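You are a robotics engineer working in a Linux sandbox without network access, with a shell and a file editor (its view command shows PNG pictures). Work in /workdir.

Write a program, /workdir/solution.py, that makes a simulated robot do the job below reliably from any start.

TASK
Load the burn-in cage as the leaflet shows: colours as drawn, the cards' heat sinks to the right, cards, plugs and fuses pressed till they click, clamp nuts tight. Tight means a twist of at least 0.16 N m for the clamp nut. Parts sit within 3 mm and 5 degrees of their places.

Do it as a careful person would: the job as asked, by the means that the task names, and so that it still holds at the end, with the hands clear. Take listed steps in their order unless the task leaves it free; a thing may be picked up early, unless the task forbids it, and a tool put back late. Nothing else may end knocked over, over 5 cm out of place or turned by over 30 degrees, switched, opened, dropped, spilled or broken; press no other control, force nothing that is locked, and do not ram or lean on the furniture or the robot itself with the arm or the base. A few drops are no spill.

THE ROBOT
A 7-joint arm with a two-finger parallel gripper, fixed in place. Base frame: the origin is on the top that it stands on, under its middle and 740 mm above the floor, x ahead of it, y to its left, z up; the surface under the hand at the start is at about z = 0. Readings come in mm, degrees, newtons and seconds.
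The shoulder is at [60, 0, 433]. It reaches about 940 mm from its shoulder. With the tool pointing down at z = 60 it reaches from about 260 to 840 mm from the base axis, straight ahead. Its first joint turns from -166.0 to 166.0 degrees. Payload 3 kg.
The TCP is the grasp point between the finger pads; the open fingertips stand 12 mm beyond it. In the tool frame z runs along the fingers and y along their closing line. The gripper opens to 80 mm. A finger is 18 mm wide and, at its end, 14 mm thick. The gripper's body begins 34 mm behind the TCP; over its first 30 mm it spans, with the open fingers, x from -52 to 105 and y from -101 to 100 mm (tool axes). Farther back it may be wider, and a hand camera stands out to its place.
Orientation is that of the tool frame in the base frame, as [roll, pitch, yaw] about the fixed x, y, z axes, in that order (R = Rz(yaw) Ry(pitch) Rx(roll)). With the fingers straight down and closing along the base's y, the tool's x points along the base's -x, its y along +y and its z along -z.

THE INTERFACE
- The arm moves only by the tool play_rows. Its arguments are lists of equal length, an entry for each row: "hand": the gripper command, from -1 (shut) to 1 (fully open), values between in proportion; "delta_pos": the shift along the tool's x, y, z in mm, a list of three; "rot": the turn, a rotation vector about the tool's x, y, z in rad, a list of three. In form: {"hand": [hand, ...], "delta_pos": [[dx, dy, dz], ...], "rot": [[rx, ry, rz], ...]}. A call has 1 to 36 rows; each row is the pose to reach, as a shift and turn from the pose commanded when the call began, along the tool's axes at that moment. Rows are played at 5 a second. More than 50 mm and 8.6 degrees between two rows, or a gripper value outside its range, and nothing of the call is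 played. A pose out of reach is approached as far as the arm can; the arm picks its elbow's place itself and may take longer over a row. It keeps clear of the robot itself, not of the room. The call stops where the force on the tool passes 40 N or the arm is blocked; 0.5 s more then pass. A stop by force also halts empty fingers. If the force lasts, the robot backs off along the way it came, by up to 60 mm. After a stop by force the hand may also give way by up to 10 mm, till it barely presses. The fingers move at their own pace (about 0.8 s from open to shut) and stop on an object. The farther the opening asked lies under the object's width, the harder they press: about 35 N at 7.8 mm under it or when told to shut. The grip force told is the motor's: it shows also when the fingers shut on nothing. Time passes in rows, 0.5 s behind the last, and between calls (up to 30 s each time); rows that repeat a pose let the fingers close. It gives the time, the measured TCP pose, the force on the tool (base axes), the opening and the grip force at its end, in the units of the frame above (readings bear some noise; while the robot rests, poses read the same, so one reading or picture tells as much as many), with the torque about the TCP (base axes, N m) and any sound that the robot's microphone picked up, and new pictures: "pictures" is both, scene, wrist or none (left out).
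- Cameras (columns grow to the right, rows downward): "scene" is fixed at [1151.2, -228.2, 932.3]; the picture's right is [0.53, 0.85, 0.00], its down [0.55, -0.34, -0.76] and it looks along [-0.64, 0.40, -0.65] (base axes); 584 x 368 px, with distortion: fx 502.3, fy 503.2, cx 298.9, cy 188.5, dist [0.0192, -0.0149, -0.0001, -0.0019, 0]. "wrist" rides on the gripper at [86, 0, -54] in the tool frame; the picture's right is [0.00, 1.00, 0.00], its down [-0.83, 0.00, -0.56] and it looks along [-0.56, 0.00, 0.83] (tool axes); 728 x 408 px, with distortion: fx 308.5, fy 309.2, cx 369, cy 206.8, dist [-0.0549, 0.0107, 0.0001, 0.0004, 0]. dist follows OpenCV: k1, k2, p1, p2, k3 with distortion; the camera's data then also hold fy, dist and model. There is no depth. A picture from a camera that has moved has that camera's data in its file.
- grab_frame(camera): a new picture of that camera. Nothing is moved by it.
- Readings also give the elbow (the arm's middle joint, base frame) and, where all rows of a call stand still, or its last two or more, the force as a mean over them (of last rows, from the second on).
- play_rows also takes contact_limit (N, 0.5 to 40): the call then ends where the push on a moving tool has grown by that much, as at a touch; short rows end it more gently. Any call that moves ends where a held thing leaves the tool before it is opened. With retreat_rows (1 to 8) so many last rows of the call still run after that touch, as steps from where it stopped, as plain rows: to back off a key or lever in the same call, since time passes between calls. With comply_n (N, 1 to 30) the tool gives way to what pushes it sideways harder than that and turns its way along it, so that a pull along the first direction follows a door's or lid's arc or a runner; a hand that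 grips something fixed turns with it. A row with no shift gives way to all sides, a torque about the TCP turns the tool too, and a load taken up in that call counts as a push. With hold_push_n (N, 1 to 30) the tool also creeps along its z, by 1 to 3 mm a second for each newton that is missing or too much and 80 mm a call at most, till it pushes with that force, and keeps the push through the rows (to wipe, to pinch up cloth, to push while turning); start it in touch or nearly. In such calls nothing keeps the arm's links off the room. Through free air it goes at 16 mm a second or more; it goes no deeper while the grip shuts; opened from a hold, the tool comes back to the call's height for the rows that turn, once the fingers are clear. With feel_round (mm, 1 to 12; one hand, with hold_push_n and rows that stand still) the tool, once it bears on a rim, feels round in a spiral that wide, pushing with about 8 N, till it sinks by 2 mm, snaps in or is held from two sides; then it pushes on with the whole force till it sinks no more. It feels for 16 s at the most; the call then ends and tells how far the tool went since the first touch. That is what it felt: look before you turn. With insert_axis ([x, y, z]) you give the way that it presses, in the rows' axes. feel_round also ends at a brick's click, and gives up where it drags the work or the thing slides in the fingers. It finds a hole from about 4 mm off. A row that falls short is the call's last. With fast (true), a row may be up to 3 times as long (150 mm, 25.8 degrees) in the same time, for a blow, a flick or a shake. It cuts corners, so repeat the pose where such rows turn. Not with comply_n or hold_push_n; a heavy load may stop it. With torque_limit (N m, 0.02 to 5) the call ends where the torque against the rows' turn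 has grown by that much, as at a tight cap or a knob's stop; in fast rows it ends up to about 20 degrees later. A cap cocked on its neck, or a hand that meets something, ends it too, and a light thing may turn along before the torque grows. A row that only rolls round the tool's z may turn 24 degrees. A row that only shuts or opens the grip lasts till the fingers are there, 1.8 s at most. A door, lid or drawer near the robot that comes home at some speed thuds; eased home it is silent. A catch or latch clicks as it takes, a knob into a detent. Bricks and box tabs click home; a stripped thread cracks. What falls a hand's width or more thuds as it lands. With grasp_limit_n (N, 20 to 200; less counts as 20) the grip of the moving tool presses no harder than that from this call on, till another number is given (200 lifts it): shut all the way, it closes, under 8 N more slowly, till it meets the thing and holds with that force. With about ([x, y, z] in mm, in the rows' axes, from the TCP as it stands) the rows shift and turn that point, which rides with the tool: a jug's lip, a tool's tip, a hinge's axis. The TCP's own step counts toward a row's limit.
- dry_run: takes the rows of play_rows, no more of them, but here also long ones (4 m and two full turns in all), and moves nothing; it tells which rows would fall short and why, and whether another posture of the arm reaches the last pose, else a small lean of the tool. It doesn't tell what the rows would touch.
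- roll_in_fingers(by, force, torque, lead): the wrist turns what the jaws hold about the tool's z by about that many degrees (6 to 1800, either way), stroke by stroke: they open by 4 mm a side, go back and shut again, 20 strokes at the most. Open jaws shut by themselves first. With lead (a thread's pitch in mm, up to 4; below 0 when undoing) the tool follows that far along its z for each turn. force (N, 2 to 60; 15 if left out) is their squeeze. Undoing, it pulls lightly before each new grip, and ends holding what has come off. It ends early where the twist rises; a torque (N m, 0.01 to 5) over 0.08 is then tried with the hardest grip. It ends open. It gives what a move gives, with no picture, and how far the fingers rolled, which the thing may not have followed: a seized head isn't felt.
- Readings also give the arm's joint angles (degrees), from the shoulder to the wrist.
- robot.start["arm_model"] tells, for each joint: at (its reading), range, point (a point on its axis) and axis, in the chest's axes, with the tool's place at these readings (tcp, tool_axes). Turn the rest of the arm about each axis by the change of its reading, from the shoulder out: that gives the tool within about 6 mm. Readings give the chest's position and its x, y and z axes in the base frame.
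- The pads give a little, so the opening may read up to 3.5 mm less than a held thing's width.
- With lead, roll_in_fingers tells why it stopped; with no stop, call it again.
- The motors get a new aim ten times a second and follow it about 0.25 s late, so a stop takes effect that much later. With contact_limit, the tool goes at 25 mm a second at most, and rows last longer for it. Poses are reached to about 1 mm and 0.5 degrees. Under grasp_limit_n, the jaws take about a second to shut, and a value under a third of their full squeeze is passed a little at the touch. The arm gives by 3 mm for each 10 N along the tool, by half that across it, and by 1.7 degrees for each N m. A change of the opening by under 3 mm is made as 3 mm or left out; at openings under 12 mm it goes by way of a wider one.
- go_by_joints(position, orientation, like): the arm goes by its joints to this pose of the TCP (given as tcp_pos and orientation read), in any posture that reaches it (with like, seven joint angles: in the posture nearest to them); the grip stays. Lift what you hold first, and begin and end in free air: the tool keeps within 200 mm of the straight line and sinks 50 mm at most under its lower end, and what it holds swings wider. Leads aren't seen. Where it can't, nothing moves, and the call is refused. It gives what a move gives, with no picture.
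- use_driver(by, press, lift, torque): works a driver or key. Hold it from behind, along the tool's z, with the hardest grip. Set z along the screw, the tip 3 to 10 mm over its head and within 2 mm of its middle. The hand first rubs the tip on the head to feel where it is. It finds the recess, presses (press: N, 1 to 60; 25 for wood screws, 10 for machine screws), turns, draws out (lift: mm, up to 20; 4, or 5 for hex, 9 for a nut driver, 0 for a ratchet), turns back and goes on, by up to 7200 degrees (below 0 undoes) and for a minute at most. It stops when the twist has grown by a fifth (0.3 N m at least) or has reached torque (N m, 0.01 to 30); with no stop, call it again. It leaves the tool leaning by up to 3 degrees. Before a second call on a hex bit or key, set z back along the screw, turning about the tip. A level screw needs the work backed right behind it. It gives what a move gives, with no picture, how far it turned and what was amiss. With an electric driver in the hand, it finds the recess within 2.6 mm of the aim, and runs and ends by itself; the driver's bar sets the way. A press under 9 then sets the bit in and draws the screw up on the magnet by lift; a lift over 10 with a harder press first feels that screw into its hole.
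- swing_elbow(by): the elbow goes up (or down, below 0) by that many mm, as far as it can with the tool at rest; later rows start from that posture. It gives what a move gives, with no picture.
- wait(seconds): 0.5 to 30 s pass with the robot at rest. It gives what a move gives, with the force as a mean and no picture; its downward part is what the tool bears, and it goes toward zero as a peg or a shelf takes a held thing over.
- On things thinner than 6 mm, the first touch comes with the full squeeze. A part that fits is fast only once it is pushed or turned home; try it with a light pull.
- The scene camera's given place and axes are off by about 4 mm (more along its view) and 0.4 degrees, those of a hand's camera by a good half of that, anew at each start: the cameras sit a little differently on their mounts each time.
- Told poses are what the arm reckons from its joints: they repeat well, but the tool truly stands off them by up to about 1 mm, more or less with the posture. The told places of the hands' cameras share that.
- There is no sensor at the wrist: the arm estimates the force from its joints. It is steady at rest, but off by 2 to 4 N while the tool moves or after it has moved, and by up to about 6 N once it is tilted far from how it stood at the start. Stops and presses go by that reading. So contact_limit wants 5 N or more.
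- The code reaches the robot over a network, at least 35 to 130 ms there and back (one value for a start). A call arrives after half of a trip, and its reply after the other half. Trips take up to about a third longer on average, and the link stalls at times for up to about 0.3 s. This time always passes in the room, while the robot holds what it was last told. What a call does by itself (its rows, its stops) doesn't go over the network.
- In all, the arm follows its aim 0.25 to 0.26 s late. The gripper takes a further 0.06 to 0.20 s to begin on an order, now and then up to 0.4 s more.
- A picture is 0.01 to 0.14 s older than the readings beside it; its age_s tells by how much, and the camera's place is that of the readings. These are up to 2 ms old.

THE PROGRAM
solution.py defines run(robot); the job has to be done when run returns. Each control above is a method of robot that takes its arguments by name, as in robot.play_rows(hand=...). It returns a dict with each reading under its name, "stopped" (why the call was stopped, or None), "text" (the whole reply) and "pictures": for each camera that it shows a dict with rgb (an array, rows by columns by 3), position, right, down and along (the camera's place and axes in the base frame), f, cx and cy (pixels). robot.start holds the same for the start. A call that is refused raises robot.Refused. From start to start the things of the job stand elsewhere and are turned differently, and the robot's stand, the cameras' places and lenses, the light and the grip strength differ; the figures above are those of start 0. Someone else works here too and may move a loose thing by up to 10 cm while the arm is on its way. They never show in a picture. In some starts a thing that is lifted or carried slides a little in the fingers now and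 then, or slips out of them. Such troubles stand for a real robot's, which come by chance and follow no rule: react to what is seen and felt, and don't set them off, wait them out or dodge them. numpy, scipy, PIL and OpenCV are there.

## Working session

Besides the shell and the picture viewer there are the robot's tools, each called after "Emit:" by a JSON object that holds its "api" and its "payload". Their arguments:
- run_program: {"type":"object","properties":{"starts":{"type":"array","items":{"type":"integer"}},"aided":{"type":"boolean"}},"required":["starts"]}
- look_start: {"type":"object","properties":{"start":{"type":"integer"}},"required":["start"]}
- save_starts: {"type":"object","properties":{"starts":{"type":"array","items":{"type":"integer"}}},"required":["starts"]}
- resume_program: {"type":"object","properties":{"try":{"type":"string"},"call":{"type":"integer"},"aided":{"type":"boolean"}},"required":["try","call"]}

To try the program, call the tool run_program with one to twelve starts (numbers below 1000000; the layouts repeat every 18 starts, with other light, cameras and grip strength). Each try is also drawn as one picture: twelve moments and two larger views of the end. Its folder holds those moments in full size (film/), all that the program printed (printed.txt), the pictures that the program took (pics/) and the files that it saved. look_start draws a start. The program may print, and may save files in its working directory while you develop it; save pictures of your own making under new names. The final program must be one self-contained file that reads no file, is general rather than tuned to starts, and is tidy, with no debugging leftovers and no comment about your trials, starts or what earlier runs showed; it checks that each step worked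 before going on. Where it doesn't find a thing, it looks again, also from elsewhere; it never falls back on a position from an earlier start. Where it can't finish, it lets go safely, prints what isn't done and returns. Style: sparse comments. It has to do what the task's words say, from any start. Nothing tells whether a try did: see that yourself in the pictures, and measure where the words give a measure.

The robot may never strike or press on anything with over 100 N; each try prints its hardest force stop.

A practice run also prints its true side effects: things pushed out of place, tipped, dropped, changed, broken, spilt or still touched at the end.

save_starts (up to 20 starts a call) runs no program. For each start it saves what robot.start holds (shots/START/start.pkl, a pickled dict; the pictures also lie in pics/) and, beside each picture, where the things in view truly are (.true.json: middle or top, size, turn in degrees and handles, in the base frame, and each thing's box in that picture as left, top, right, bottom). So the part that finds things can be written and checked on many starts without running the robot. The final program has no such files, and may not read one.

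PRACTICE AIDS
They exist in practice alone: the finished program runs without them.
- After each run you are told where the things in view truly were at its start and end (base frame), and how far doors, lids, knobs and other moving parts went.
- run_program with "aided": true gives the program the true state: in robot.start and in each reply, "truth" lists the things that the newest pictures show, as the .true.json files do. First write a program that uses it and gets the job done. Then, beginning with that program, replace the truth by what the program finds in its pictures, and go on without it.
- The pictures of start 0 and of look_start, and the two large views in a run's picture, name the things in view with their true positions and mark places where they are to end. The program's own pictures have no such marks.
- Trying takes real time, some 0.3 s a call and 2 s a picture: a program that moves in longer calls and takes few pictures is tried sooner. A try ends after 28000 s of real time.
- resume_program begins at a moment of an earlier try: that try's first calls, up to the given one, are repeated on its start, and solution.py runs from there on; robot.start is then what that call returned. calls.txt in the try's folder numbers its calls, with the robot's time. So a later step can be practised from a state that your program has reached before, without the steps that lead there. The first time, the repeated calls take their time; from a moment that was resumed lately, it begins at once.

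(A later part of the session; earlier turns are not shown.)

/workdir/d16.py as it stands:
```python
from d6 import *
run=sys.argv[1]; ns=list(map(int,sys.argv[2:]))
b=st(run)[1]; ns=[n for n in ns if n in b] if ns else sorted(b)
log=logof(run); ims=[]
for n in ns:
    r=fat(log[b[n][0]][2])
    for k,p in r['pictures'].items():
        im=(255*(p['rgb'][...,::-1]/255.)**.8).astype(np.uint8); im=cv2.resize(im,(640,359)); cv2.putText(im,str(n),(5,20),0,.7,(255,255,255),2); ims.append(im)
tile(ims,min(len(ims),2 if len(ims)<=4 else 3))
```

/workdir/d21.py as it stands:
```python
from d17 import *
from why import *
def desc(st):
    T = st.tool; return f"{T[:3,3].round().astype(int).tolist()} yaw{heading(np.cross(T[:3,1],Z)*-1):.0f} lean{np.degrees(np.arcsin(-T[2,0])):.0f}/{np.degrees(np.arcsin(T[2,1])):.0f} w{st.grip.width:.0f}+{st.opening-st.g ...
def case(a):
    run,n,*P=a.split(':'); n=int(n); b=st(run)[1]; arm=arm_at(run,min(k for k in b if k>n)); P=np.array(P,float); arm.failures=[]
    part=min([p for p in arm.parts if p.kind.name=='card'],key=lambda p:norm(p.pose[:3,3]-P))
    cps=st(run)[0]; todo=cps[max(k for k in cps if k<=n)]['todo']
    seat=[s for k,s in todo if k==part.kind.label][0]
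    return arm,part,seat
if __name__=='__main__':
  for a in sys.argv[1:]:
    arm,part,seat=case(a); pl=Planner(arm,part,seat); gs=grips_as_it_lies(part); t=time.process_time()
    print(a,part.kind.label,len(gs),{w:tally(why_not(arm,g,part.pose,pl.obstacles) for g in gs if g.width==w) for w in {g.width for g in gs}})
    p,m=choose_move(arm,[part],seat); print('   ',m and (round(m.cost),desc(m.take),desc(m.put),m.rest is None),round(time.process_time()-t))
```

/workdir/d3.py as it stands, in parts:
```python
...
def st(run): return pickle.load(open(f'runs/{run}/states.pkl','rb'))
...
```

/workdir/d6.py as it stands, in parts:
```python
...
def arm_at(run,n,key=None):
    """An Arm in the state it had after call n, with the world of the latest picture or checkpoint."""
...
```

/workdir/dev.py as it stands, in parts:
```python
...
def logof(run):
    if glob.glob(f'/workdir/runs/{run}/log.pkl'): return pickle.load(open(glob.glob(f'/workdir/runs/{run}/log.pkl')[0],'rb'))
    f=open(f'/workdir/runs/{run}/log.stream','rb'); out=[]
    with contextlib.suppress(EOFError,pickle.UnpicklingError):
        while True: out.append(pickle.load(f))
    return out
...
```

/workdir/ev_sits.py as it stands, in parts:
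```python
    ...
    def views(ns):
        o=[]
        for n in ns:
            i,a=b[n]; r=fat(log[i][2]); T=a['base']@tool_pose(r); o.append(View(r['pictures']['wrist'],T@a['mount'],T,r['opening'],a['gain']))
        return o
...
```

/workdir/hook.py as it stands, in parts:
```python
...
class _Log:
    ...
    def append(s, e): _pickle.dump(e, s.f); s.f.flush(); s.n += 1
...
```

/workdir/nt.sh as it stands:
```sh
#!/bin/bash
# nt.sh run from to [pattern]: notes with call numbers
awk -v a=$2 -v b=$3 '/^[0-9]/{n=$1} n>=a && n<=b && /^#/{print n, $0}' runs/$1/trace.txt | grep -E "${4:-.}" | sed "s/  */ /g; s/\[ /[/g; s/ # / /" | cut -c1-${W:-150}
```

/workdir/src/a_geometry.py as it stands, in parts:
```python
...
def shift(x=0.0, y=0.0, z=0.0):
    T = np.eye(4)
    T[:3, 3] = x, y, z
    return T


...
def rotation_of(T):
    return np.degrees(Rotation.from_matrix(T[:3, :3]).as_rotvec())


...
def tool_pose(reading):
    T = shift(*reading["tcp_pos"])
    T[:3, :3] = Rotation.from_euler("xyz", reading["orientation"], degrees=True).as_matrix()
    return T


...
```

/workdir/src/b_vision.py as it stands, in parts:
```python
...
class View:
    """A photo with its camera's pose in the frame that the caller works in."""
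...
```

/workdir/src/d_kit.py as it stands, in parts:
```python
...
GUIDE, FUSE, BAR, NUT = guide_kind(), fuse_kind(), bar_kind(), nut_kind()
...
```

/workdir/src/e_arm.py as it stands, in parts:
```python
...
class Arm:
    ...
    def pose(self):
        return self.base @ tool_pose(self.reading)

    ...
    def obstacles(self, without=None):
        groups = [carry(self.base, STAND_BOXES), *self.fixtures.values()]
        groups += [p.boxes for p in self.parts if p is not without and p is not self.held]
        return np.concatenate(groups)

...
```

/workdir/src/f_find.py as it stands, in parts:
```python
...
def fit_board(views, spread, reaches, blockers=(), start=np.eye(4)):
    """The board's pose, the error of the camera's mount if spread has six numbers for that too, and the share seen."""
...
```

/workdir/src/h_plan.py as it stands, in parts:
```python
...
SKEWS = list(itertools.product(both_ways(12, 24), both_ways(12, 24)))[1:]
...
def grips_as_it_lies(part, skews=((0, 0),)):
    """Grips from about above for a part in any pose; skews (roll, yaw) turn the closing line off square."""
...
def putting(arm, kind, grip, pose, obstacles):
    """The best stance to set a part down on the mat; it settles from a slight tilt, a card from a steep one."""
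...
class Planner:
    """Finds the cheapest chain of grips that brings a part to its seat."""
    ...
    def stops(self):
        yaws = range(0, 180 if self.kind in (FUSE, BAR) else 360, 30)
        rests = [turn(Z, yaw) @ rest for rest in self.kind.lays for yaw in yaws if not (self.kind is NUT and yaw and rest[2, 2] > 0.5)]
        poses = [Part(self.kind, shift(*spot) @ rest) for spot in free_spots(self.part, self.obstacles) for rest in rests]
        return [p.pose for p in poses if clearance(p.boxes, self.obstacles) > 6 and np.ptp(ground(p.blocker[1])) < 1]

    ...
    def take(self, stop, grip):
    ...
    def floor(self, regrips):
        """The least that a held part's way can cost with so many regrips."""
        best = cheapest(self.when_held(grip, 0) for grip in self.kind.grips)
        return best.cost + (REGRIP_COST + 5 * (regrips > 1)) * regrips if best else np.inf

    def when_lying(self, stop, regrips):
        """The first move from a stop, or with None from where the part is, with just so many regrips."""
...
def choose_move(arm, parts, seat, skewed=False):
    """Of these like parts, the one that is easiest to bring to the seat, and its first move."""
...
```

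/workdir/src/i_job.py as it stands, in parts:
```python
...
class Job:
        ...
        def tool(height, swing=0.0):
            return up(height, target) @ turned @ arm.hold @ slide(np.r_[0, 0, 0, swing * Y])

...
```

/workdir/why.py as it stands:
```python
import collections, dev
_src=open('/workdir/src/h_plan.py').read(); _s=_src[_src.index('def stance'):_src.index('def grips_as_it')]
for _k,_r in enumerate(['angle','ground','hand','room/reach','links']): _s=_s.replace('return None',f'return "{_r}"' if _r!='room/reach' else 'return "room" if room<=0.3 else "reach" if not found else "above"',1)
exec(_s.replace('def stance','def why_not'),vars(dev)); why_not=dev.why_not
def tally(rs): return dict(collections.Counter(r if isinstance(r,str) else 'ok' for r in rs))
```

```bash
cd /workdir && cat > s2.py <<'E'
from d6 import *
from why import *
run='021_start204'
arm=arm_at(run,581)
part=[p for p in arm.parts if not p.seated][0]
print(part.pose, part.askew)
ob=arm.obstacles(without=part)
for sk in (((0,0),),SKEWS):
    gs=grips_as_it_lies(part,sk)
    print(len(gs),tally([why_not(arm,g,part.pose,ob) for g in gs]))
print(tally([why_not(arm,g,part.pose@s,ob) for g in NUT.grips for s in NUT.same]))
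seat=shift(108,37,130)
for sk in (False,True):
    p,m=choose_move(arm,[part],seat,sk); print(m and m.cost)
pl=Planner(arm,part,seat)
print(len(pl.stops), [g.pose[:3,2] for g in pl.first_grips if pl.take(None,g)][:5])
print(arm.fixtures.keys(), arm.fixtures['clutter'][:,:3,3])
E
python3 s2.py; cat src/c_body.py | head -70
```

```text
[[  0.94  -0.21  -0.29 119.34]
 [  0.28  -0.06   0.96 205.97]
 [ -0.21  -0.98   0.01  10.89]
 [  0.     0.     0.     1.  ]] True
84 {'ground': 64, 'ok': 8, 'hand': 12}
1596 {'ground': 1358, 'hand': 165, 'ok': 66, 'links': 7}
{'angle': 136, 'ground': 17, 'hand': 2, 'ok': 1}
None
None
78 [array([-0.26,  0.97, -0.  ]), array([ 0.26,  0.97, -0.01]), array([0.25, 0.93, 0.25]), array([0.25, 0.93, 0.25]), array([0.22, 0.84, 0.5 ])]
dict_keys(['cage', 'leaflet', 'clutter', 'holders']) [[-376.5   176.5    12.  ]
 [-210.5    56.     12.  ]
 [-246.75   56.25   12.  ]
 [-355.69   57.54   12.  ]
 [-318.38   57.08   12.  ]
 [-283.25   55.75   12.  ]
 [ 330.     70.     12.  ]
 [ 190.     70.     12.  ]
 [-174.5    18.5    12.  ]
 [-283.     18.5    12.  ]
 [-319.5    18.5    12.  ]
 [-211.     17.5    12.  ]
 [-247.     17.5    12.  ]
 [-355.5    18.     12.  ]
 [ 355.    -10.     12.  ]
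 [ 325.    -10.     12.  ]
 [-171.    -20.5    12.  ]
 [-245.    -20.     12.  ]
 [-210.5   -19.     12.  ]
 [-319.45  -20.18   12.  ]
 [-357.5   -20.     12.  ]
 [-283.5   -20.5    12.  ]
 [ 355.    -72.     12.  ]
 [ 325.    -72.     12.  ]]
# ---------------------------------------------------------------- the arm's kinematics and room

LINKS = [(0, 0, 0), (0, 0, -90), (0, 316, 90), (82.5, 0, 90), (-82.5, 384, -90), (0, 0, 90), (88, 0, 90)]
TOOL = shift(z=207.0) @ turn(Z, 135.0)
READ_SIGN = np.array([1, 1, 1, -1, 1, -1, 1])
READ_ZERO = np.array([0, 0, 0, 0, 0, 180, 45])
LEVERS = np.array([9.0, 9.0, 7.0, 7.0, 4.0, 4.0, 2.0])  # about how many mm the hand moves for a degree
LINK_BOXES = [(1, (-55, -194, -55), (55, 55, 115)), (2, (-55, -55, -121), (130, 105, 55)),
              (3, (-130, -55, -55), (55, 120, 105)), (4, (-55, -55, -265), (55, 75, -130)),
              (4, (-50, 30, -150), (50, 128, 52)), (5, (-48, -51, -44), (132, 80, 56))]


def link_frames(joints):
    """The frames of the seven joints and of the tool, from the shoulder, for joint readings."""
    T, frames = np.eye(4), []
    for (a, d, alpha), q in zip(LINKS, np.radians(READ_ZERO + READ_SIGN * np.asarray(joints))):
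        c, s, ca, sa = np.cos(q), np.sin(q), np.cos(np.radians(alpha)), np.sin(np.radians(alpha))
        T = T @ np.array([[c, -s, 0, a], [s * ca, c * ca, -sa, -sa * d], [s * sa, c * sa, ca, ca * d], [0, 0, 0, 1]])
        frames.append(T)
    return frames + [T @ TOOL]


def postures(tool, limits, step=1.0):
    """Joint readings that reach a tool pose given from the shoulder, swept over the last joint."""
    last = tool @ inverse(TOOL)
    q7 = np.radians(READ_ZERO[6] + np.arange(limits[6, 0], limits[6, 1], step))
    x6 = np.outer(np.cos(q7), last[:3, 0]) - np.outer(np.sin(q7), last[:3, 1])
    y6 = np.tile(-last[:3, 2], (len(q7), 1))
    z6 = np.cross(x6, y6)
    wrist = last[:3, 3] - 88 * x6
    upper, fore, span = np.hypot(316, 82.5), np.hypot(384, 82.5), np.linalg.norm(wrist, axis=1)
    found = []
    with np.errstate(invalid="ignore"):
        bend = np.arccos((upper ** 2 + fore ** 2 - span ** 2) / (2 * upper * fore))
        q4 = np.arctan2(316, 82.5) + np.arctan2(384, 82.5) + bend - 2 * np.pi
        slant = np.arccos((fore ** 2 + span ** 2 - upper ** 2) / (2 * fore * span)) + np.arctan2(82.5, 384)
        wx, wy = np.sum(wrist * x6, 1), np.sum(wrist * y6, 1)
        for side in (1, -1):
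            q6 = np.arctan2(wx, wy) + side * np.arccos(span * np.cos(slant) / np.hypot(wx, wy))
            z5 = np.sin(q6)[:, None] * x6 + np.cos(q6)[:, None] * y6
            x5 = np.cos(q6)[:, None] * x6 - np.sin(q6)[:, None] * y6
            x4 = unit(z5 * np.sum(wrist * z5, 1)[:, None] - wrist)
            z4 = np.cross(x4, z5)
            q5 = np.arctan2(-np.sum(x5 * z4, 1), np.sum(x5 * x4, 1))
            z3 = np.sin(q4)[:, None] * x4 + np.cos(q4)[:, None] * z5
            x3 = np.cos(q4)[:, None] * x4 - np.sin(q4)[:, None] * z5
            for flip in (1, -1):
                q1, q2 = np.arctan2(flip * z3[:, 1], flip * z3[:, 0]), flip * np.arccos(z3[:, 2])
                z2 = np.c_[-np.sin(q1), np.cos(q1), 0 * q1]
                q3 = np.arctan2(np.sum(x3 * z2, 1), np.sum(x3 * np.cross(z2, z3), 1))
                found.append(np.degrees(np.c_[q1, q2, q3, q4, q5, q6, q7]))
        joints = (np.vstack(found) - READ_ZERO) * READ_SIGN
        joints[:, 5] = wrap(joints[:, 5])
        return joints[np.all((joints >= limits[:, 0]) & (joints <= limits[:, 1]), 1)]


def box(low, high, pose=np.eye(4)):
    """A box as its pose with the half sizes in the last row."""
    low, high = np.array(low, float), np.array(high, float)
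    B = pose @ shift(*(low + high) / 2)
    B[3, :3] = np.abs(high - low) / 2
    return B


def corners_of(B):
    return apply(B, np.array(list(itertools.product((-1, 1), repeat=3))) * B[3, :3])


def carry(T, boxes):
    boxes = np.array(boxes, float).reshape(-1, 4, 4)
```

```bash
cd /workdir && cat >> s2.py <<'E'
print('floor',pl.floor(1))
for i,s in enumerate(pl.stops[:14]):
    takes=[(k,pl.take(i,g)) for k,g in enumerate(NUT.grips)]
    ok=[k for k,t in takes if t]
    puts=[k for k,g in enumerate(NUT.grips) if putting(arm,NUT,g,s,pl.obstacles)]
    print(i,s[:3,3].round(),s[:3,2].round(1),'take',ok,'put',puts,[m and round(m.cost) for m in (pl.when_lying(i,r) for r in range(3))])
print([(k,g.pose[:3,2].round(2).tolist()) for k,g in enumerate(NUT.grips)])
E
python3 s2.py | tail -16
```

```text
floor 14.003160881375559
0 [120. 160.  15.] [0. 0. 1.] take [0, 1, 2, 3, 7, 8] put [0, 1, 2, 3, 7, 8] [0, 15, 29]
1 [120. 160.  20.] [ 0. -1.  0.] take [4, 10] put [4, 10] [None, None, None]
2 [120. 160.  20.] [ 0.5 -0.9  0. ] take [4, 10] put [4, 5, 10] [None, None, None]
3 [120. 160.  20.] [ 0.9 -0.5  0. ] take [4, 10] put [4, 10] [None, None, None]
4 [120. 160.  20.] [ 1. -0.  0.] take [] put [9] [None, None, None]
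5 [120. 160.  20.] [0.9 0.5 0. ] take [4, 10] put [3, 4, 9, 10] [None, None, None]
6 [120. 160.  20.] [0.5 0.9 0. ] take [4] put [4, 9] [None, None, None]
7 [120. 160.  20.] [0. 1. 0.] take [4, 10] put [4, 10] [None, None, None]
8 [120. 160.  20.] [-0.5  0.9  0. ] take [4, 10] put [4, 9, 10] [None, None, None]
9 [120. 160.  20.] [-0.9  0.5  0. ] take [4, 10] put [4, 10] [None, None, None]
10 [120. 160.  20.] [-1.  0.  0.] take [] put [5] [None, None, None]
11 [120. 160.  20.] [-0.9 -0.5  0. ] take [4, 10] put [4, 5, 10, 11] [None, None, None]
12 [120. 160.  20.] [-0.5 -0.9  0. ] take [10] put [5, 10] [None, None, None]
13 [195. 160.  15.] [0. 0. 1.] take [0, 1, 2, 3, 7, 8] put [0, 1, 2, 3, 7, 8] [0, 15, 29]
[(0, [0.0, 0.0, -1.0]), (1, [-0.07, 0.25, -0.97]), (2, [-0.13, 0.48, -0.87]), (3, [-0.18, 0.68, -0.71]), (4, [-0.26, 0.97, -0.0]), (5, [-0.18, 0.68, 0.71]), (6, [-0.0, 0.0, 1.0]), (7, [-0.07, 0.25, -0.97]), (8, [-0.13, 0.48, -0.87]), (9, [-0.18, 0.68, -0.71]), (10, [-0.26, 0.97, -0.0]), (11, [-0.18, 0.68, 0.71]), (12, [-0.0, 0.0, 1.0])]
```

```bash
cd /workdir && sed -n 70,120p src/c_body.py && cat ev_cover.py
```

```text
    boxes = np.array(boxes, float).reshape(-1, 4, 4)
    out = boxes.copy()
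    out[:, :3] = T[:3, :3] @ boxes[:, :3]
    out[:, :3, 3] += T[:3, 3]
    return out


def clearance(first, second, each=False):
    """The least distance between two sets of boxes by separating axes, in all or to each of the second."""
    if not len(first) or not len(second):
        return 999.0
    A, B = first[:, None], second[None]
    R = np.swapaxes(A[..., :3, :3], -1, -2) @ B[..., :3, :3]
    t = np.einsum("...ji,...j->...i", A[..., :3, :3], B[..., :3, 3] - A[..., :3, 3])
    a, b = np.broadcast_arrays(A[..., 3, :3], B[..., 3, :3])
    S = np.abs(R)
    along_a = np.abs(t) - a - np.einsum("...ij,...j->...i", S, b)
    along_b = np.abs(np.einsum("...ij,...i->...j", R, t)) - b - np.einsum("...ij,...i->...j", S, a)
    apart = np.maximum(along_a.max(-1), along_b.max(-1))
    near = apart < 40
    if near.any():
        R, S, t, a, b = R[near], S[near], t[near], a[near], b[near]
        p, q = [1, 2, 0], [2, 0, 1]
        across = (np.abs(t[:, q, None] * R[:, p] - t[:, p, None] * R[:, q])
                  - a[:, p, None] * S[:, q] - a[:, q, None] * S[:, p]
                  - b[:, None, p] * S[:, :, q] - b[:, None, q] * S[:, :, p])
        across = np.where(S < 0.999, across / np.sqrt(np.maximum(1 - R * R, 1e-4)), -999)
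        apart[near] = np.maximum(apart[near], across.max((1, 2)))
    return apart.min(0) if each else float(apart.min())


def finger_boxes(opening):
    h = opening / 2
    parts = [((-9, h, -7), (9, h + 14, 10)), ((-7, h, 10), (7, h + 14, 12)),
             ((-10, h + 8, -15), (10, h + 21, -7)), ((-11, h + 12, -35), (11, h + 27, -15))]
    return np.array([box(np.multiply(low, (1, s, 1)), np.multiply(high, (1, s, 1))) for low, high in parts for s in (1, -1)])


HAND_BOXES = np.array([
    box((-19, -101, -44), (19, 101, -34)), box((-23, -103, -70), (23, 103, -44)), box((-29, -103, -118), (29, 103, -70)),
    box((-53, -17, -84), (-23, 17, -45)), box((-14, -14, -14), (14, 14, 14), shift(95, 0, -67) @ turn(Y, -34)),
    box((25, -7, -103), (85, 7, -70)), box((-46, -96, -165), (46, 96, -115))])


def arm_boxes(frames):
    return np.array([box(low, high, frames[k]) for k, low, high in LINK_BOXES])


from d21 import *
import multiprocessing as mp
cv2.setNumThreads(1)
RUNS=dict(A='020_start192',B='020_start183',C='020_start185',D='016_start122',E='016_start117',F='016_start119')
STEP=dict(nut=18,fuse=15,plug=13,bar=16)
@functools.cache
def scene(stand,name):
    run=RUNS[stand]; cps=st(run)[0]; n=min(k for k,v in cps.items() if 19-len(v['todo'])==STEP[name])
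    arm=arm_at(run,n); arm.failures=[]; label,seat=cps[n]['todo'][0]
    part=[p for p in arm.parts if p.kind is KINDS[label] and not p.seated][0]
    return arm,part,seat
def draw_pose(name,part,arm,rng,far):
    region=dict(nut=(95,295,95,210),fuse=(285,430,-185,40),plug=(100,325,-135,40),bar=(255,265,65,75))[name]
    for _ in range(1000):
        p=np.array([rng.uniform(*region[:2]),rng.uniform(*region[2:]),0])
        if far: p+=apply(turn(Z,rng.uniform(0,360)),X*rng.uniform(30,100))
        rest=part.kind.rests[rng.integers(len(part.kind.rests)) if name=='plug' else -1 if name=='bar' else 0]
        pose=shift(*p[:2],ground(p))@turn(Z,rng.uniform(0,360) if name!='bar' else rng.normal(0,15))@rest
        q=Part(part.kind,pose)
        if np.ptp(ground(q.blocker[1]))<1 and ground(p)<10 and clearance(q.boxes,arm.obstacles(without=part))>0.5: return pose
def one(c):
    stand,name,seed,far=c; arm,part,seat=scene(stand,name); rng=np.random.default_rng(seed)
    part.pose=draw_pose(name,part,arm,rng,far); t=time.process_time(); how='ok'
    p,m=choose_move(arm,[part],seat)
    if not m: how='skew'; p,m=choose_move(arm,[part],seat,True)
    if not m: m=way_to_shove(arm,part); how='shove' if m else 'NONE'
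    return c,how,part.pose,m and m.cost,time.process_time()-t
if __name__=='__main__':
    name,n,far=sys.argv[1],int(sys.argv[2]),int(sys.argv[3]); stands=sys.argv[4] if len(sys.argv)>4 else 'ABCDEF'
    with mp.Pool(2) as p: R=p.map(one,[(s,name,k,far) for s in stands for k in range(n)],10)
    for s in stands:
        rs=[r for r in R if r[0][0]==s]; print(s,dict(collections.Counter(r[1] for r in rs)),'cpu',round(max(r[4] for r in rs)),' '.join(f"{r[1][:2]}#{r[0][2]}({r[2][0,3]:.0f},{r[2][1,3]:.0f},{wrap(heading(r[2][:,0]),180):.0f})" for r in rs if r[1]!='ok'))
```

```bash
cd /workdir && W=200 ./nt.sh 021_start215 0 680 "stock|TROUBLE|move fuse|shove|sight fuse|set down|set in fuse" | tail -32
```

```text
79 stock 18 gg[-259,94,33]0.39 rc[-174,15,50]0.56 bc[-354,16,50]0.51 yc[-210,14,50]0.45 yc[-318,15,51]0.41 rp[226,-67,23]0.54 bp[276,-68,23]0.53 yp[226,-7,23]0.51 bp[276,-6,23]0.50 yp[201,-115,14]0.43
95 set down [-0.79 -0.23 0.29]
113 TROUBLE no guide was found within reach
149 stock 19 gg[-259,150,34]0.40 bc[-354,15,50]0.56 rc[-175,15,51]0.47 yc[-211,14,51]0.41 bc[-282,15,50]0.40 yc[-319,15,50]0.40 bp[276,-69,23]0.70 rp[226,-68,23]0.62 bp[276,-6,23]0.54 yp[226,-7,23]0.5
354 set down [-0.27 0.23 0.86]
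371 set down [0.36 -0.31 -0.67]
407 shove [206, 34, 25] yaw-3 lean25/0 w0+0 c2.7 [170, 36, 25] yaw-3 lean25/0 w0+0 c0.8
412 TROUBLE no red plug lay where it could be gripped
443 stock 19 rp[142,32,16]0.43 ff[293,-117,5]0.51 ff[326,21,13]0.37 bb[258,73,22]0.53 nn[207,191,12]0.44 nn[269,143,15]0.43
455 set down [0.37 0.07 -0.01]
473 set down [-0.14 0.14 -1.88]
496 move fuse 2 [326, 21, 24] yaw123 lean-0/0 w38+10 c0.0 [-46, -76, 55] yaw-90 lean-0/0 w38+10 c2.0
500 sight fuse [327. 22.11 13.14] [1.55 3.65] 0.81
501 sight fuse [326.87 22.12 13.13] [0.13 0.13] 0.83
511 set in fuse [0.29 0.27 3.91]
519 shove [254, -124, 17] yaw92 lean-25/0 w0+0 c1.2 [289, -123, 17] yaw92 lean-25/0 w0+0 c1.1
524 TROUBLE no fuse lay where it could be gripped
554 stock 19 ff[322,-117,5]0.50 bb[258,73,20]0.51 nn[268,141,15]0.49 nn[206,191,13]0.40
554 shove [282, -125, 17] yaw93 lean-25/0 w0+0 c1.1 [318, -123, 17] yaw93 lean-25/0 w0+0 c1.0
559 TROUBLE no fuse lay where it could be gripped
589 stock 19 ff[350,-117,5]0.54 bb[258,73,22]0.56 nn[268,143,15]0.42 nn[206,191,12]0.38
589 TROUBLE no fuse was found within reach
647 stock 19 ff[350,-117,5]0.54 bb[258,73,21]0.56 nn[268,143,15]0.42 nn[205,192,16]0.49
647 TROUBLE no fuse was found within reach
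675 stock 19 ff[350,-117,5]0.57 bb[258,73,22]0.53 nn[269,143,15]0.44 nn[206,191,13]0.39
675 TROUBLE no fuse was found within reach
```

```bash
cd /workdir && cat src/f_find.py | head -120; W=200 ./nt.sh 021_start215 0 80 | head -20
```

```text
# ---------------------------------------------------------------- finding the board and the leaflet

def level_grid(window, step, z):
    xs, ys = np.meshgrid(np.arange(window[0], window[1], step), np.arange(window[2], window[3], step))
    return np.stack([xs, ys, np.full(xs.shape, float(z))], -1)


def vote(views, points, tints):
    """For each tint, how well the views agree that these points have it, from -1 to 1."""
    sums, count = {tint: 0 for tint in tints}, np.zeros(points.shape[:-1], np.float32)
    for view in views:
        uv = view.project(points)
        depth = (points - view.pose[:3, 3]) @ view.pose[:3, 2]
        weight = (view.shows(uv) * (depth > 20) * ramp(-unit(points - view.pose[:3, 3])[..., 2], 0.3, 0.9) ** 2).astype(np.float32)
        count += weight
        for tint in tints:
            sums[tint] = sums[tint] + weight * (2 * sample(view.photo.mask(tint), uv) - 1)
    return {tint: sums[tint] / (count + 0.02) for tint in tints}


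def find_board(views, centre, span, step):
    """The board's rough pose, from the dark green of the board on the light green of the mat."""
    window = (centre[0] - span, centre[0] + span, centre[1] - span, centre[1] + span)
    layers = []
    for z, tint, (x0, x1, y0, y1) in ((MAT_Z, "mat", MAT), (BOARD_Z, "green", (-120, 120, -90, 90))):
        seen = vote(views, level_grid(window, step, z), [tint])[tint]
        layers.append((seen, np.array([(x0, y0), (x1, y0), (x1, y1), (x0, y1)])))
    half, best = int(480 / step), (-np.inf, None)
    for yaw in np.arange(0, 360, 3.0):
        score = 0
        for seen, corners in layers:
            stencil = np.zeros((2 * half + 1, 2 * half + 1), np.float32)
            for border, value in ((30, -1), (0, 1)):
                outline = (corners + border * np.sign(corners)) @ turn(Z, yaw)[:2, :2].T / step + half
                cv2.fillConvexPoly(stencil, np.round(outline * 16).astype(np.int32), value, shift=4)
            score = score + cv2.filter2D(seen, -1, stencil / np.abs(stencil).sum(), borderType=cv2.BORDER_CONSTANT)
        _, top, _, (i, j) = cv2.minMaxLoc(score)
        if top > best[0]:
            best = top, shift(window[0] + i * step, window[2] + j * step) @ turn(Z, yaw)
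    return best


def fit_board(views, spread, reaches, blockers=(), start=np.eye(4)):
    """The board's pose, the error of the camera's mount if spread has six numbers for that too, and the share seen."""
    def poses(x):
        return start @ nudge(x), nudge(x[6:]) if len(x) > 6 else np.eye(4)

    def state(x):
        origin, error = poses(x)
        return apply(origin, BOARD.corners), [v.pose @ error for v in views]

    x, share = fit(BOARD, views, state, spread, reaches, blockers)
    return *poses(x), share


def locate_kit(arm):
    """Moves the working frame onto the board and calibrates the hand's camera on it."""
    def reframe(origin, views):
        origin = shift(*origin[:2, 3]) @ turn(Z, heading(origin[:, 0]))
        arm.move_frame(origin)
        for view in views:
            view.pose = inverse(origin) @ view.pose
            view.tool = None if view.tool is None else inverse(origin) @ view.tool

    arm.fixtures, arm.gain, views = {"unknown": np.array([box((-2000, -2000, -100), (2000, 2000, 240))])}, 1.0, []
    for bearing in (None, 0, 45, -45, 90, -90):
        if bearing is not None:
            view = arm.look_at(apply(arm.base @ turn(Z, bearing), 480 * X), 470, leans=(-15, 0))
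            views += [view] if view else []
        picture = arm.robot.grab_frame(camera="scene")["pictures"]["scene"]
        scene = View(picture, arm.base @ View.told_pose(picture))
        score, origin = find_board(views + [scene], apply(arm.base, 200 * X), 1000, 6.0)
        if score < 0.4:
            continue
        reframe(origin, views + [scene])
        view = arm.look_at(BOARD_Z * Z, 380, leans=(-15, 0, -30))
        if view:
            views.append(view)
            starts = [find_board(some, (0, 0), 500, 4.0)[1] for some in ([view], views + [scene])]
            fits = [fit_board([view], (10, 10, 3, 0.01, 0.01, 3), (12, 12, 9, 6, 4, 3, 2), start=start) for start in starts]
            origin, _, share = max(fits, key=lambda found: found[2])
            if share > 0.68:
                break
    else:
        raise Trouble("the cage's board was not found")
    views = views[-1:]
    reframe(origin, views)
    arm.fixtures = {"cage": CAGE_BOXES, "unknown": np.array([box((-520, -260, 0), (520, 240, 120))]),
                    "leaflet": leaflet_boxes(shift(0, 200) @ turn(X, 60), 310, 15)}
    first = heading(-views[0].tool[:, 0])
    for offset, distance, leans in ((90, 250, (-30, -15)), (180, 290, (0, -15)), (270, 250, (-30, -15)), (0, 270, (10, 0))):
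        view = arm.look_at(BOARD_Z * Z, distance, first + offset + np.array([0, -25, 25]), leans)
        views += [view] if view else []
    origin, error, share = fit_board(views, (5, 5, 0.01, 0.01, 0.01, 2, 4, 4, 4, 1, 1, 1), (12, 9, 7, 5, 4, 3, 2, 2))
    note("calibrated", round(share, 2), len(views), error[:3, 3], rotation_of(error))
    if share < 0.6 or len(views) < 3:
        raise Trouble("the hand's camera could not be calibrated")
    arm.mount = arm.mount @ error
    for view in views:
        view.pose = view.pose @ error
    reframe(origin, views)
    balance_colours(arm, views)
    return views


def balance_colours(arm, views):
    """Takes out the light's strength and cast, with the mat as the reference."""
    points = level_grid(MAT, 6, MAT_Z).reshape(-1, 3)
    points = points[inside(points, BOARD_EDGE) < -15]
    colours = []
    for view in views:
        uv = view.project(points)
        on_mat = view.shows(uv) & (sample(view.photo.mask("mat") - view.photo.mask("green"), uv) > 0.3)
        colours.append(sample(view.photo.rgb(), uv)[on_mat])
    arm.gain = np.array([96, 115, 101]) / np.median(np.vstack(colours), 0)
    for view in views:
        view.photo = Photo(view.photo.pixels, arm.gain)

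14 calibrated 0.95 5 [-1.35 0.61 0.85] [-0.11 0.01 1. ]
47 fallen red card [-244. 22. 84.] [-248.16 16.08 51.39] [-0.05 0.02 1. ] 0.63
53 fallen blue card [-280. 28. 84.] [-282.27 14.86 50.11] [0. 0. 1.] 0.71
79 stock 18 gg[-259,94,33]0.39 rc[-174,15,50]0.56 bc[-354,16,50]0.51 yc[-210,14,50]0.45 yc[-318,15,51]0.41 rp[226,-67,23]0.54 bp[276,-68,23]0.53 yp[226,-7,23]0.51 bp[276,-6,23]0.50 yp[201,-115,14]0.43
79 CHECKPOINT 79 step 0
79 move guide 36 [-209, 95, 58] yaw-179 lean0/-12 w15+10 c8.9 [20, -170, 50] yaw-180 lean-0/-0 w12+10 c8.2
```

```bash
cd /workdir && python3 d16.py 021_start215 $(awk '/^[0-9]/{n=$1} n<=50 && /pictures/{print n}' runs/021_start215/trace.txt | sed -n '1p;3p;5p;7p;9p;12p')
```

```text
(no output)
```

View /workdir/v/a.png

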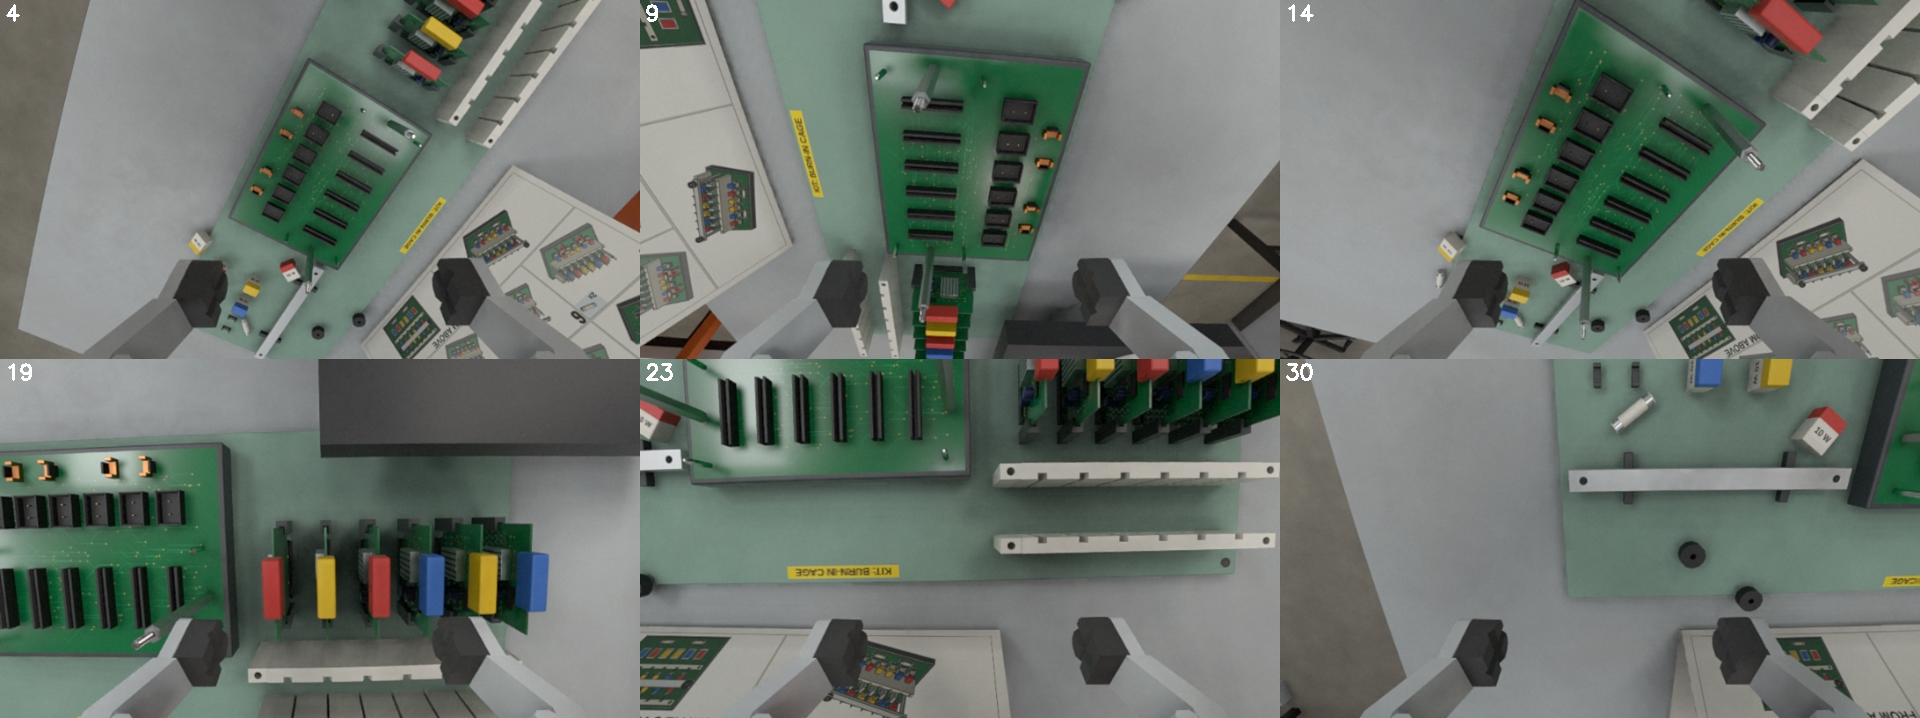

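```bash
cd /workdir && grep -h "calibrated" runs/02[01]*/trace.txt | tr -s ' ' | cut -c1-80; cat > s2.py <<'E'
from d6 import *
for run in ('021_start215','021_start199'):
    b=st(run)[1]; ns=[n for n in b if n<=40]
    arm=arm_at(run,45)
    log=logof(run); views=[]
    for n in ns:
        r=fat(log[b[n][0]][2])
        if 'wrist' not in r['pictures']: continue
        T=arm.base@tool_pose(r); views.append(View(r['pictures']['wrist'],T@arm.mount,T,r['opening'],arm.gain))
    print(run,len(views))
    for v in views:
        o,e,s=fit_board([v],(3,3,0.01,0.01,0.01,1),(6,4,3,2,2)); print('  ',v.tool[:3,3].round(),v.pose[:3,2].round(2),o[:3,3],rotation_of(o).round(2),round(s,2))
    o,e,s=fit_board(views,(5,5,0.01,0.01,0.01,2,4,4,4,1,1,1),(6,5,4,3,2,2)); print(o[:3,3],rotation_of(o),e[:3,3],rotation_of(e),s)
E
python3 s2.py
```

```text
# calibrated 0.97 5 [ 0.04 -1.08 -1.12] [-0.35 0.26 -0.27]
# calibrated 0.96 5 [-0.09 0.56 5.88] [-0.29 0.15 0.02]
# calibrated 0.96 5 [-0.37 1.24 1.32] [-0.07 0.01 0.24]
# calibrated 0.96 5 [1.46 0.69 1.87] [-0.49 0.03 -0.49]
# calibrated 0.95 5 [-0. -2.22 -1. ] [ 0.04 -0.07 0.24]
# calibrated 0.95 5 [-1.24 -1.6 0.42] [-0.44 0.11 -0.06]
# calibrated 0.96 5 [ 1.83 0.7 -3.81] [-0.06 0.14 0.09]
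# calibrated 0.96 5 [ 1.73 -0.16 -4.68] [-0.1 -0.01 0.14]
# calibrated 0.97 5 [-0.72 2.77 3.52] [-0.21 0.14 -0.12]
# calibrated 0.96 5 [-0.27 2.32 0.24] [-0.1 0.07 -0.23]
# calibrated 0.94 5 [-4.96 1.96 4.26] [-0.03 0.14 -0.33]
# calibrated 0.96 5 [ 1.41 0.56 -7.75] [-0.29 0.21 0.21]
# calibrated 0.97 5 [ 0.19 -0.41 0.85] [-0.2 0.12 -0.41]
# calibrated 0.96 5 [-0.34 1.31 8.23] [ 0.15 0.09 -0.12]
# calibrated 0.93 5 [-0.5 1.32 2.67] [-0.02 0.21 0.14]
# calibrated 0.95 5 [ 0.3 -1.18 -1.1 ] [-0.06 0.07 0.25]
# calibrated 0.96 5 [ 0.95 -0.63 -3.63] [-0.15 -0.34 -0.02]
# calibrated 0.95 5 [-0.37 1.23 0.84] [-0.07 0.07 -0.36]
# calibrated 0.95 5 [-3.06 -0.78 -0.35] [-0.12 -0. -0.28]
# calibrated 0.97 5 [-2.74 1.22 1. ] [-0.12 0.05 -0.19]
# calibrated 0.95 5 [-1.35 0.61 0.85] [-0.11 0.01 1. ]
021_start215 16
   [-46. -25. 317.] [ 0.29  0.17 -0.94] [ 0.03  0.09 -0.  ] [ 0.   -0.   -0.01] 0.99
   [ -5.  29. 192.] [-0.01  0.07 -1.  ] [-0.01  0.1   0.  ] [ 0.   -0.   -0.01] 0.97
   [ 75.   8. 218.] [-0.56 -0.05 -0.83] [-0.02  0.21 -0.  ] [-0.   -0.    0.03] 0.97
   [ 22. -16. 192.] [ 0.06 -0.04 -1.  ] [ 0.21 -0.06 -0.  ] [-0.   -0.    0.03] 0.96
   [-59. -33. 201.] [ 0.49  0.28 -0.83] [-0.24 -0.22 -0.  ] [ 0.    0.   -0.02] 0.92
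   [-341.   18.  175.] [ 0.    0.08 -1.  ] [ 0.84 -3.73  0.  ] [ 0.  -0.  -0.2] 0.86
   [-211.   18.  175.] [ 0.    0.08 -1.  ] [ 0.65 -2.02  0.  ] [ 0.   -0.   -0.06] 0.9
   [-291.  158.  176.] [ 0.    0.08 -1.  ] [-1.3 -3.   0. ] [ 0.   -0.   -0.04] 0.99
   [-122.  177.  176.] [ 0.    0.08 -1.  ] [-1.56 -1.23  0.  ] [ 0.   -0.   -0.01] 0.98
   [ 59. 200. 177.] [ 0.    0.33 -0.94] [-2.56  0.61 -0.  ] [-0.   -0.   -0.02] 0.99
   [199. 179. 175.] [-0.    0.07 -1.  ] [-1.24  2.55 -0.  ] [-0.   -0.    0.01] 0.99
   [349. 116. 177.] [-0.    0.33 -0.94] [-1.37  4.08  0.  ] [-0.  -0.   0.2] 1.0
   [399. -42. 175.] [-0.    0.08 -1.  ] [1.26 4.28 0.  ] [-0.   -0.    0.15] 1.0
   [268. -82. 176.] [ 0.    0.07 -1.  ] [ 1.19  3.05 -0.  ] [-0.    0.    0.04] 0.95
   [169. -32. 175.] [-0.    0.08 -1.  ] [ 0.75  2.05 -0.  ] [ 0.   -0.    0.02] 0.99
   [157. 252. 185.] [ 0.    0.33 -0.94] [0. 0. 0.] [0. 0. 0.] 0.0
[ 0.01  0.15 -0.  ] [-0.    0.    0.63] [-0.63  0.5   0.14] [ 0.11  0.15 -0.62] 0.9512288054867594
021_start199 17
   [-51.  26. 317.] [ 0.28 -0.16 -0.95] [-0.23 -0.1  -0.  ] [-0.   -0.   -0.01] 0.95
   [ 21.  18. 192.] [ 0.05  0.04 -1.  ] [0.08 0.08 0.  ] [ 0.   -0.   -0.02] 0.97
   [ 41. -62. 218.] [-0.32  0.46 -0.83] [-0.25 -0.22  0.  ] [0.   0.   0.05] 0.99
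   [  8.   9. 194.] [-0.27 -0.19 -0.95] [ 0.03  0.13 -0.  ] [-0.    0.   -0.02] 0.96
   [-97.  10. 188.] [ 0.69 -0.06 -0.72] [ 0.04 -0.06  0.  ] [-0.    0.    0.03] 0.93
   [-340.   17.  183.] [ 0.    0.07 -1.  ] [0.26 1.3  0.  ] [ 0.   -0.   -0.11] 0.85
   [-210.   18.  183.] [-0.    0.07 -1.  ] [ 0.02  1.03 -0.  ] [-0.    0.   -0.01] 0.91
   [-290.  158.  183.] [ 0.    0.07 -1.  ] [ 0.77  1.69 -0.  ] [ 0.   -0.   -0.05] 0.99
   [-120.  178.  183.] [-0.    0.07 -1.  ] [ 0.94  0.55 -0.  ] [-0.    0.    0.03] 0.98
   [ 60. 198. 184.] [-0.    0.32 -0.95] [ 1.18 -0.16 -0.  ] [-0.   -0.    0.07] 0.99
   [200. 177. 183.] [-0.    0.07 -1.  ] [ 0.55 -1.03  0.  ] [0.   0.   0.05] 0.99
   [350. 113. 184.] [ 0.    0.33 -0.95] [ 0.01 -1.48 -0.  ] [0.   0.   0.11] 1.0
   [400. -42. 183.] [-0.    0.07 -1.  ] [-1.55 -0.47  0.  ] [ 0.   -0.    0.18] 1.0
   [270. -82. 183.] [ 0.    0.07 -1.  ] [-1.48 -1.2   0.  ] [0.   0.   0.16] 0.96
   [170. -32. 183.] [ 0.    0.07 -1.  ] [-0.7  -0.74  0.  ] [0.   0.   0.08] 0.97
   [ 80. 244. 192.] [-0.    0.33 -0.95] [0. 0. 0.] [0. 0. 0.] 0.0
   [-257.   97.  131.] [ 0.56  0.   -0.83] [0.82 0.61 0.  ] [-0.    0.    0.08] 0.9
[0.02 0.01 0.  ] [ 0.    0.   -0.29] [0.65 0.23 0.3 ] [ 0.06 -0.13  0.27] 0.9431226765799257
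```

```bash
cd /workdir && cat ev_fuse.py mk_fuses.py; cat src/e_arm.py | sed -n 1,140p
```

```text
from d6 import *
import multiprocessing as mp
cv2.setNumThreads(1)
S=pickle.load(open('fuses.pkl','rb'))
def hview(it):
    p=dict(it['pic']); p['rgb']=cv2.imdecode(p['rgb'],1); return View(p,it['T']@it['mount'],it['T'],it['opening'],it['gain'])
def one(k):
    s=S[k]; hold=s['hold']; res=[]
    for it in s['items']:
        new,share=fit_held(FUSE,hold,hview(it))
        if share>0.45: hold=new
        c=inverse(hold)[:3,3]-inverse(s['hold'])[:3,3]; sw=rotation_of(inverse(hold)@s['hold'])[1]
        res.append((c[0],c[2],sw,share,hold))
    return res
if __name__=='__main__':
    with mp.Pool(2) as p: R=p.map(one,range(len(S)),4)
    pickle.dump(R,open('ev_fuse.pkl','wb')); q=0
    for k,(s,rs) in enumerate(zip(S,R)):
        if any(abs(r[2])>2 or np.hypot(*r[:2])>1.5 for r in rs) or len(sys.argv)>1: print(k,s['run'],s['items'][0]['n'],f"o{s['items'][0]['opening']:.0f}",' | '.join(f'{r[0]:.1f} {r[1]:.1f} {r[2]:.0f} {r[3]:.2f}' for r in rs))
        else: q+=1
    print('quiet',q,'share',np.percentile([r[3] for rs in R for r in rs],(2,10,50,90)))
from d6 import *
import os
out=[]
for run in sorted(os.listdir('runs')):
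    if run[:3]<'012' or not os.path.exists(f'runs/{run}/states.pkl'): continue
    log=logof(run); b=st(run)[1]; seq=None
    for n in sorted(b):
        i,a=b[n]; r=log[i][2]
        if a.get('held') is None or 'wrist' not in r['pictures'] or a['parts'][a['held']]['kind']!='fuse': seq=None; continue
        if a['width']!=0 or r['opening']<a['held_width']-4: seq=None; continue
        T=a['base']@tool_pose(r); P=T@inverse(a['hold'])
        ts=[t for t in r.get('truth',[]) if 'fuse' in t['name'] and norm(apply(a['base'],t['centre'])-P[:3,3])<30]
        t=min(ts,key=lambda t:norm(apply(a['base'],t['centre'])-P[:3,3])) if ts else None
        if seq is None: seq=dict(run=run,kind='fuse',hold=a['hold'],items=[]); out.append(seq)
        if len(seq['items'])<4: seq['items'].append(dict(n=n,pic=r['pictures']['wrist'],T=T,mount=a['mount'],opening=r['opening'],gain=a['gain'],truth=t and (apply(a['base'],t['centre']),t['tilt'],t['yaw']+heading(a['base'][:,0]))))
pickle.dump(out,open('fuses.pkl','wb')); print(len(out),sum(len(s['items']) for s in out))


# ---------------------------------------------------------------- moving the arm

class Trouble(Exception):
    """A step did not work out."""


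class Arm:
    """Moves the tool in the kit frame and keeps the hand and the links off known things."""

    def __init__(self, robot):
        self.robot, self.reading = robot, robot.start
        model = robot.start["arm_model"]
        self.limits = np.array(model["range"], float)
        self.shoulder_in_base = shift(*np.add(robot.start["chest position"], model["point"][0]))
        self.base, self.aim = np.eye(4), tool_pose(robot.start)
        self.mount = shift(86, 0, -54) @ twist((-26.8, -26.8, 87.1))
        self.width, self.gain, self.clicks = 80.0, 1.0, 0
        self.fixtures, self.parts, self.failures, self.refused = {}, [], [], []
        self.held, self.hold, self.held_width = None, None, 0.0

    def move_frame(self, origin):
        self.base, self.aim = inverse(origin) @ self.base, inverse(origin) @ self.aim

    @property
    def pose(self):
        return self.base @ tool_pose(self.reading)

    @property
    def joints(self):
        return np.array(self.reading["joint angles"], float)

    @property
    def shoulder(self):
        return self.base @ self.shoulder_in_base

    @property
    def slipped(self):
        return bool(self.held) and self.width == 0 and self.reading["opening"] < max(self.held_width - 5, self.held_width / 3)

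    def call(self, control, **arguments):
        self.reading = getattr(self.robot, control)(**arguments)
        sounds = " ".join(line for line in self.reading["text"].splitlines() if line.startswith("heard"))
        self.clicks += "snap" in sounds or "click" in sounds
        if self.slipped:
            raise Trouble(f"the {self.held.kind.label} slipped out of the fingers")
        return self.reading["stopped"]

    # -- what is free

    def obstacles(self, without=None):
        groups = [carry(self.base, STAND_BOXES), *self.fixtures.values()]
        groups += [p.boxes for p in self.parts if p is not without and p is not self.held]
        return np.concatenate(groups)

    def hand_boxes(self, tool):
        groups = [HAND_BOXES, finger_boxes(self.reading["opening"])]
        if self.held:
            groups.append(carry(inverse(self.hold), self.held.kind.boxes))
        return carry(tool, np.concatenate(groups))

    def was_refused(self, joints):
        """Whether postures are like one that the robot would not take; the first and last joint hardly matter there."""
        near = np.zeros(np.shape(joints)[:-1], bool)
        for refused in self.refused:
            near |= np.all(np.abs(joints - refused) < (30, 15, 20, 4, 25, 15, 30), -1)
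        return near

    def room_at(self, joints, obstacles):
        """The hand's and then the links' distance to each obstacle in a posture."""
        frames = [self.shoulder @ f for f in link_frames(joints)]
        obstacles = np.concatenate([obstacles, GROUND_BOXES])
        hand = clearance(self.hand_boxes(frames[-1]), np.concatenate([obstacles, carry(self.base, TRUNK_BOXES)]), each=True)
        return np.r_[hand, clearance(arm_boxes(frames), obstacles, each=True)]

    def posture(self, tool, near=None):
        """The best joint angles for a tool pose and how awkward they are, or None."""
        Q = postures(inverse(self.shoulder) @ tool, self.limits, 2.0)
        margins = np.minimum(Q - self.limits[:, 0], self.limits[:, 1] - Q)
        margins[:, 3] = np.minimum(3 * margins[:, 3], Q[:, 3] - 35)
        keep = (margins.min(1) > 4) & (np.abs(Q[:, 2]) < 75) & ~self.was_refused(Q)
        if not keep.any():
            return None
        Q, margins = Q[keep], margins[keep]
        awkward = np.sum(np.clip(1 - margins / 20, 0, None) ** 2, 1) * 4 + (Q[:, 2] / 25) ** 2 + (Q[:, 4] / 90) ** 2
        best = np.argmin(awkward + (0 if near is None else np.sum(((Q - near) / 30) ** 2, 1)))
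        return Q[best], float(awkward[best])

    def headroom(self, tool, joints, heights):
        """The greatest of these heights over a pose that the arm reaches without a wide swing, or the least."""
        for height in sorted(heights, reverse=True):
            found = self.posture(backed(height, tool), joints)
            if found and np.abs(found[0] - joints).max() < 20 + height / 4:
                break
        return height

    # -- straight moves

    def play(self, poses, **options):
        rows = [inverse(self.aim) @ p for p in poses]
        start = self.aim
        why = self.call(
            "play_rows", hand=[float(np.clip(self.width / 40 - 1, -1, 1))] * len(rows), delta_pos=[r[:3, 3].tolist() for r in rows],
            rot=[np.radians(rotation_of(r)).tolist() for r in rows], **options)
        self.aim = poses[-1]
        way = poses[-1][:3, 3] - start[:3, 3]
        if why and "row's line" in why and norm(way) > 0.5:
            self.aim = blend(start, poses[-1], (self.pose[:3, 3] - start[:3, 3]) @ way / (way @ way))
        elif why or {"hold_push_n", "comply_n"} & set(options):
            self.aim = self.pose
        return not why

    def line(self, goal, step=25.0, rest=1, **options):
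        """Goes straight to a pose; tells whether it got there without a stop."""
        distance, angle = gap(self.aim, goal)
        count = int(np.ceil(max(min(distance / step, 36 - rest), distance / 45, angle / 6, 1)))
        if count + rest > 36:
            return self.line(blend(self.aim, goal, 0.5), step, 0, **options) and self.line(goal, step, rest, **options)
        return self.play([blend(self.aim, goal, (k + 1) / count) for k in range(count)] + [goal] * rest, **options)

    def grip(self, width, **options):
        self.width = width
        self.play([self.aim], **options)
        return self.reading["opening"]

    # -- long moves

    def path_is_free(self, a, b, obstacles, margin):
        ends = np.minimum(self.room_at(a, obstacles), self.room_at(b, obstacles))
        least = np.minimum(ends - 1, np.clip(ends.min() - 1, 10, margin))
        way = a + np.outer(np.linspace(0, 1, int(np.abs(b - a).max() / 3) + 3)[1:-1], b - a)
        return not self.was_refused(way[len(way) // 3:]).any() and all(
            np.all(self.room_at(q, obstacles) >= least) for q in way)

    def raised(self, joints, height):
        if not height:
            return joints
        tool = self.shoulder @ link_frames(joints)[-1]
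        inward = unit((self.shoulder[:3, 3] - tool[:3, 3]) * (1, 1, 0))
```

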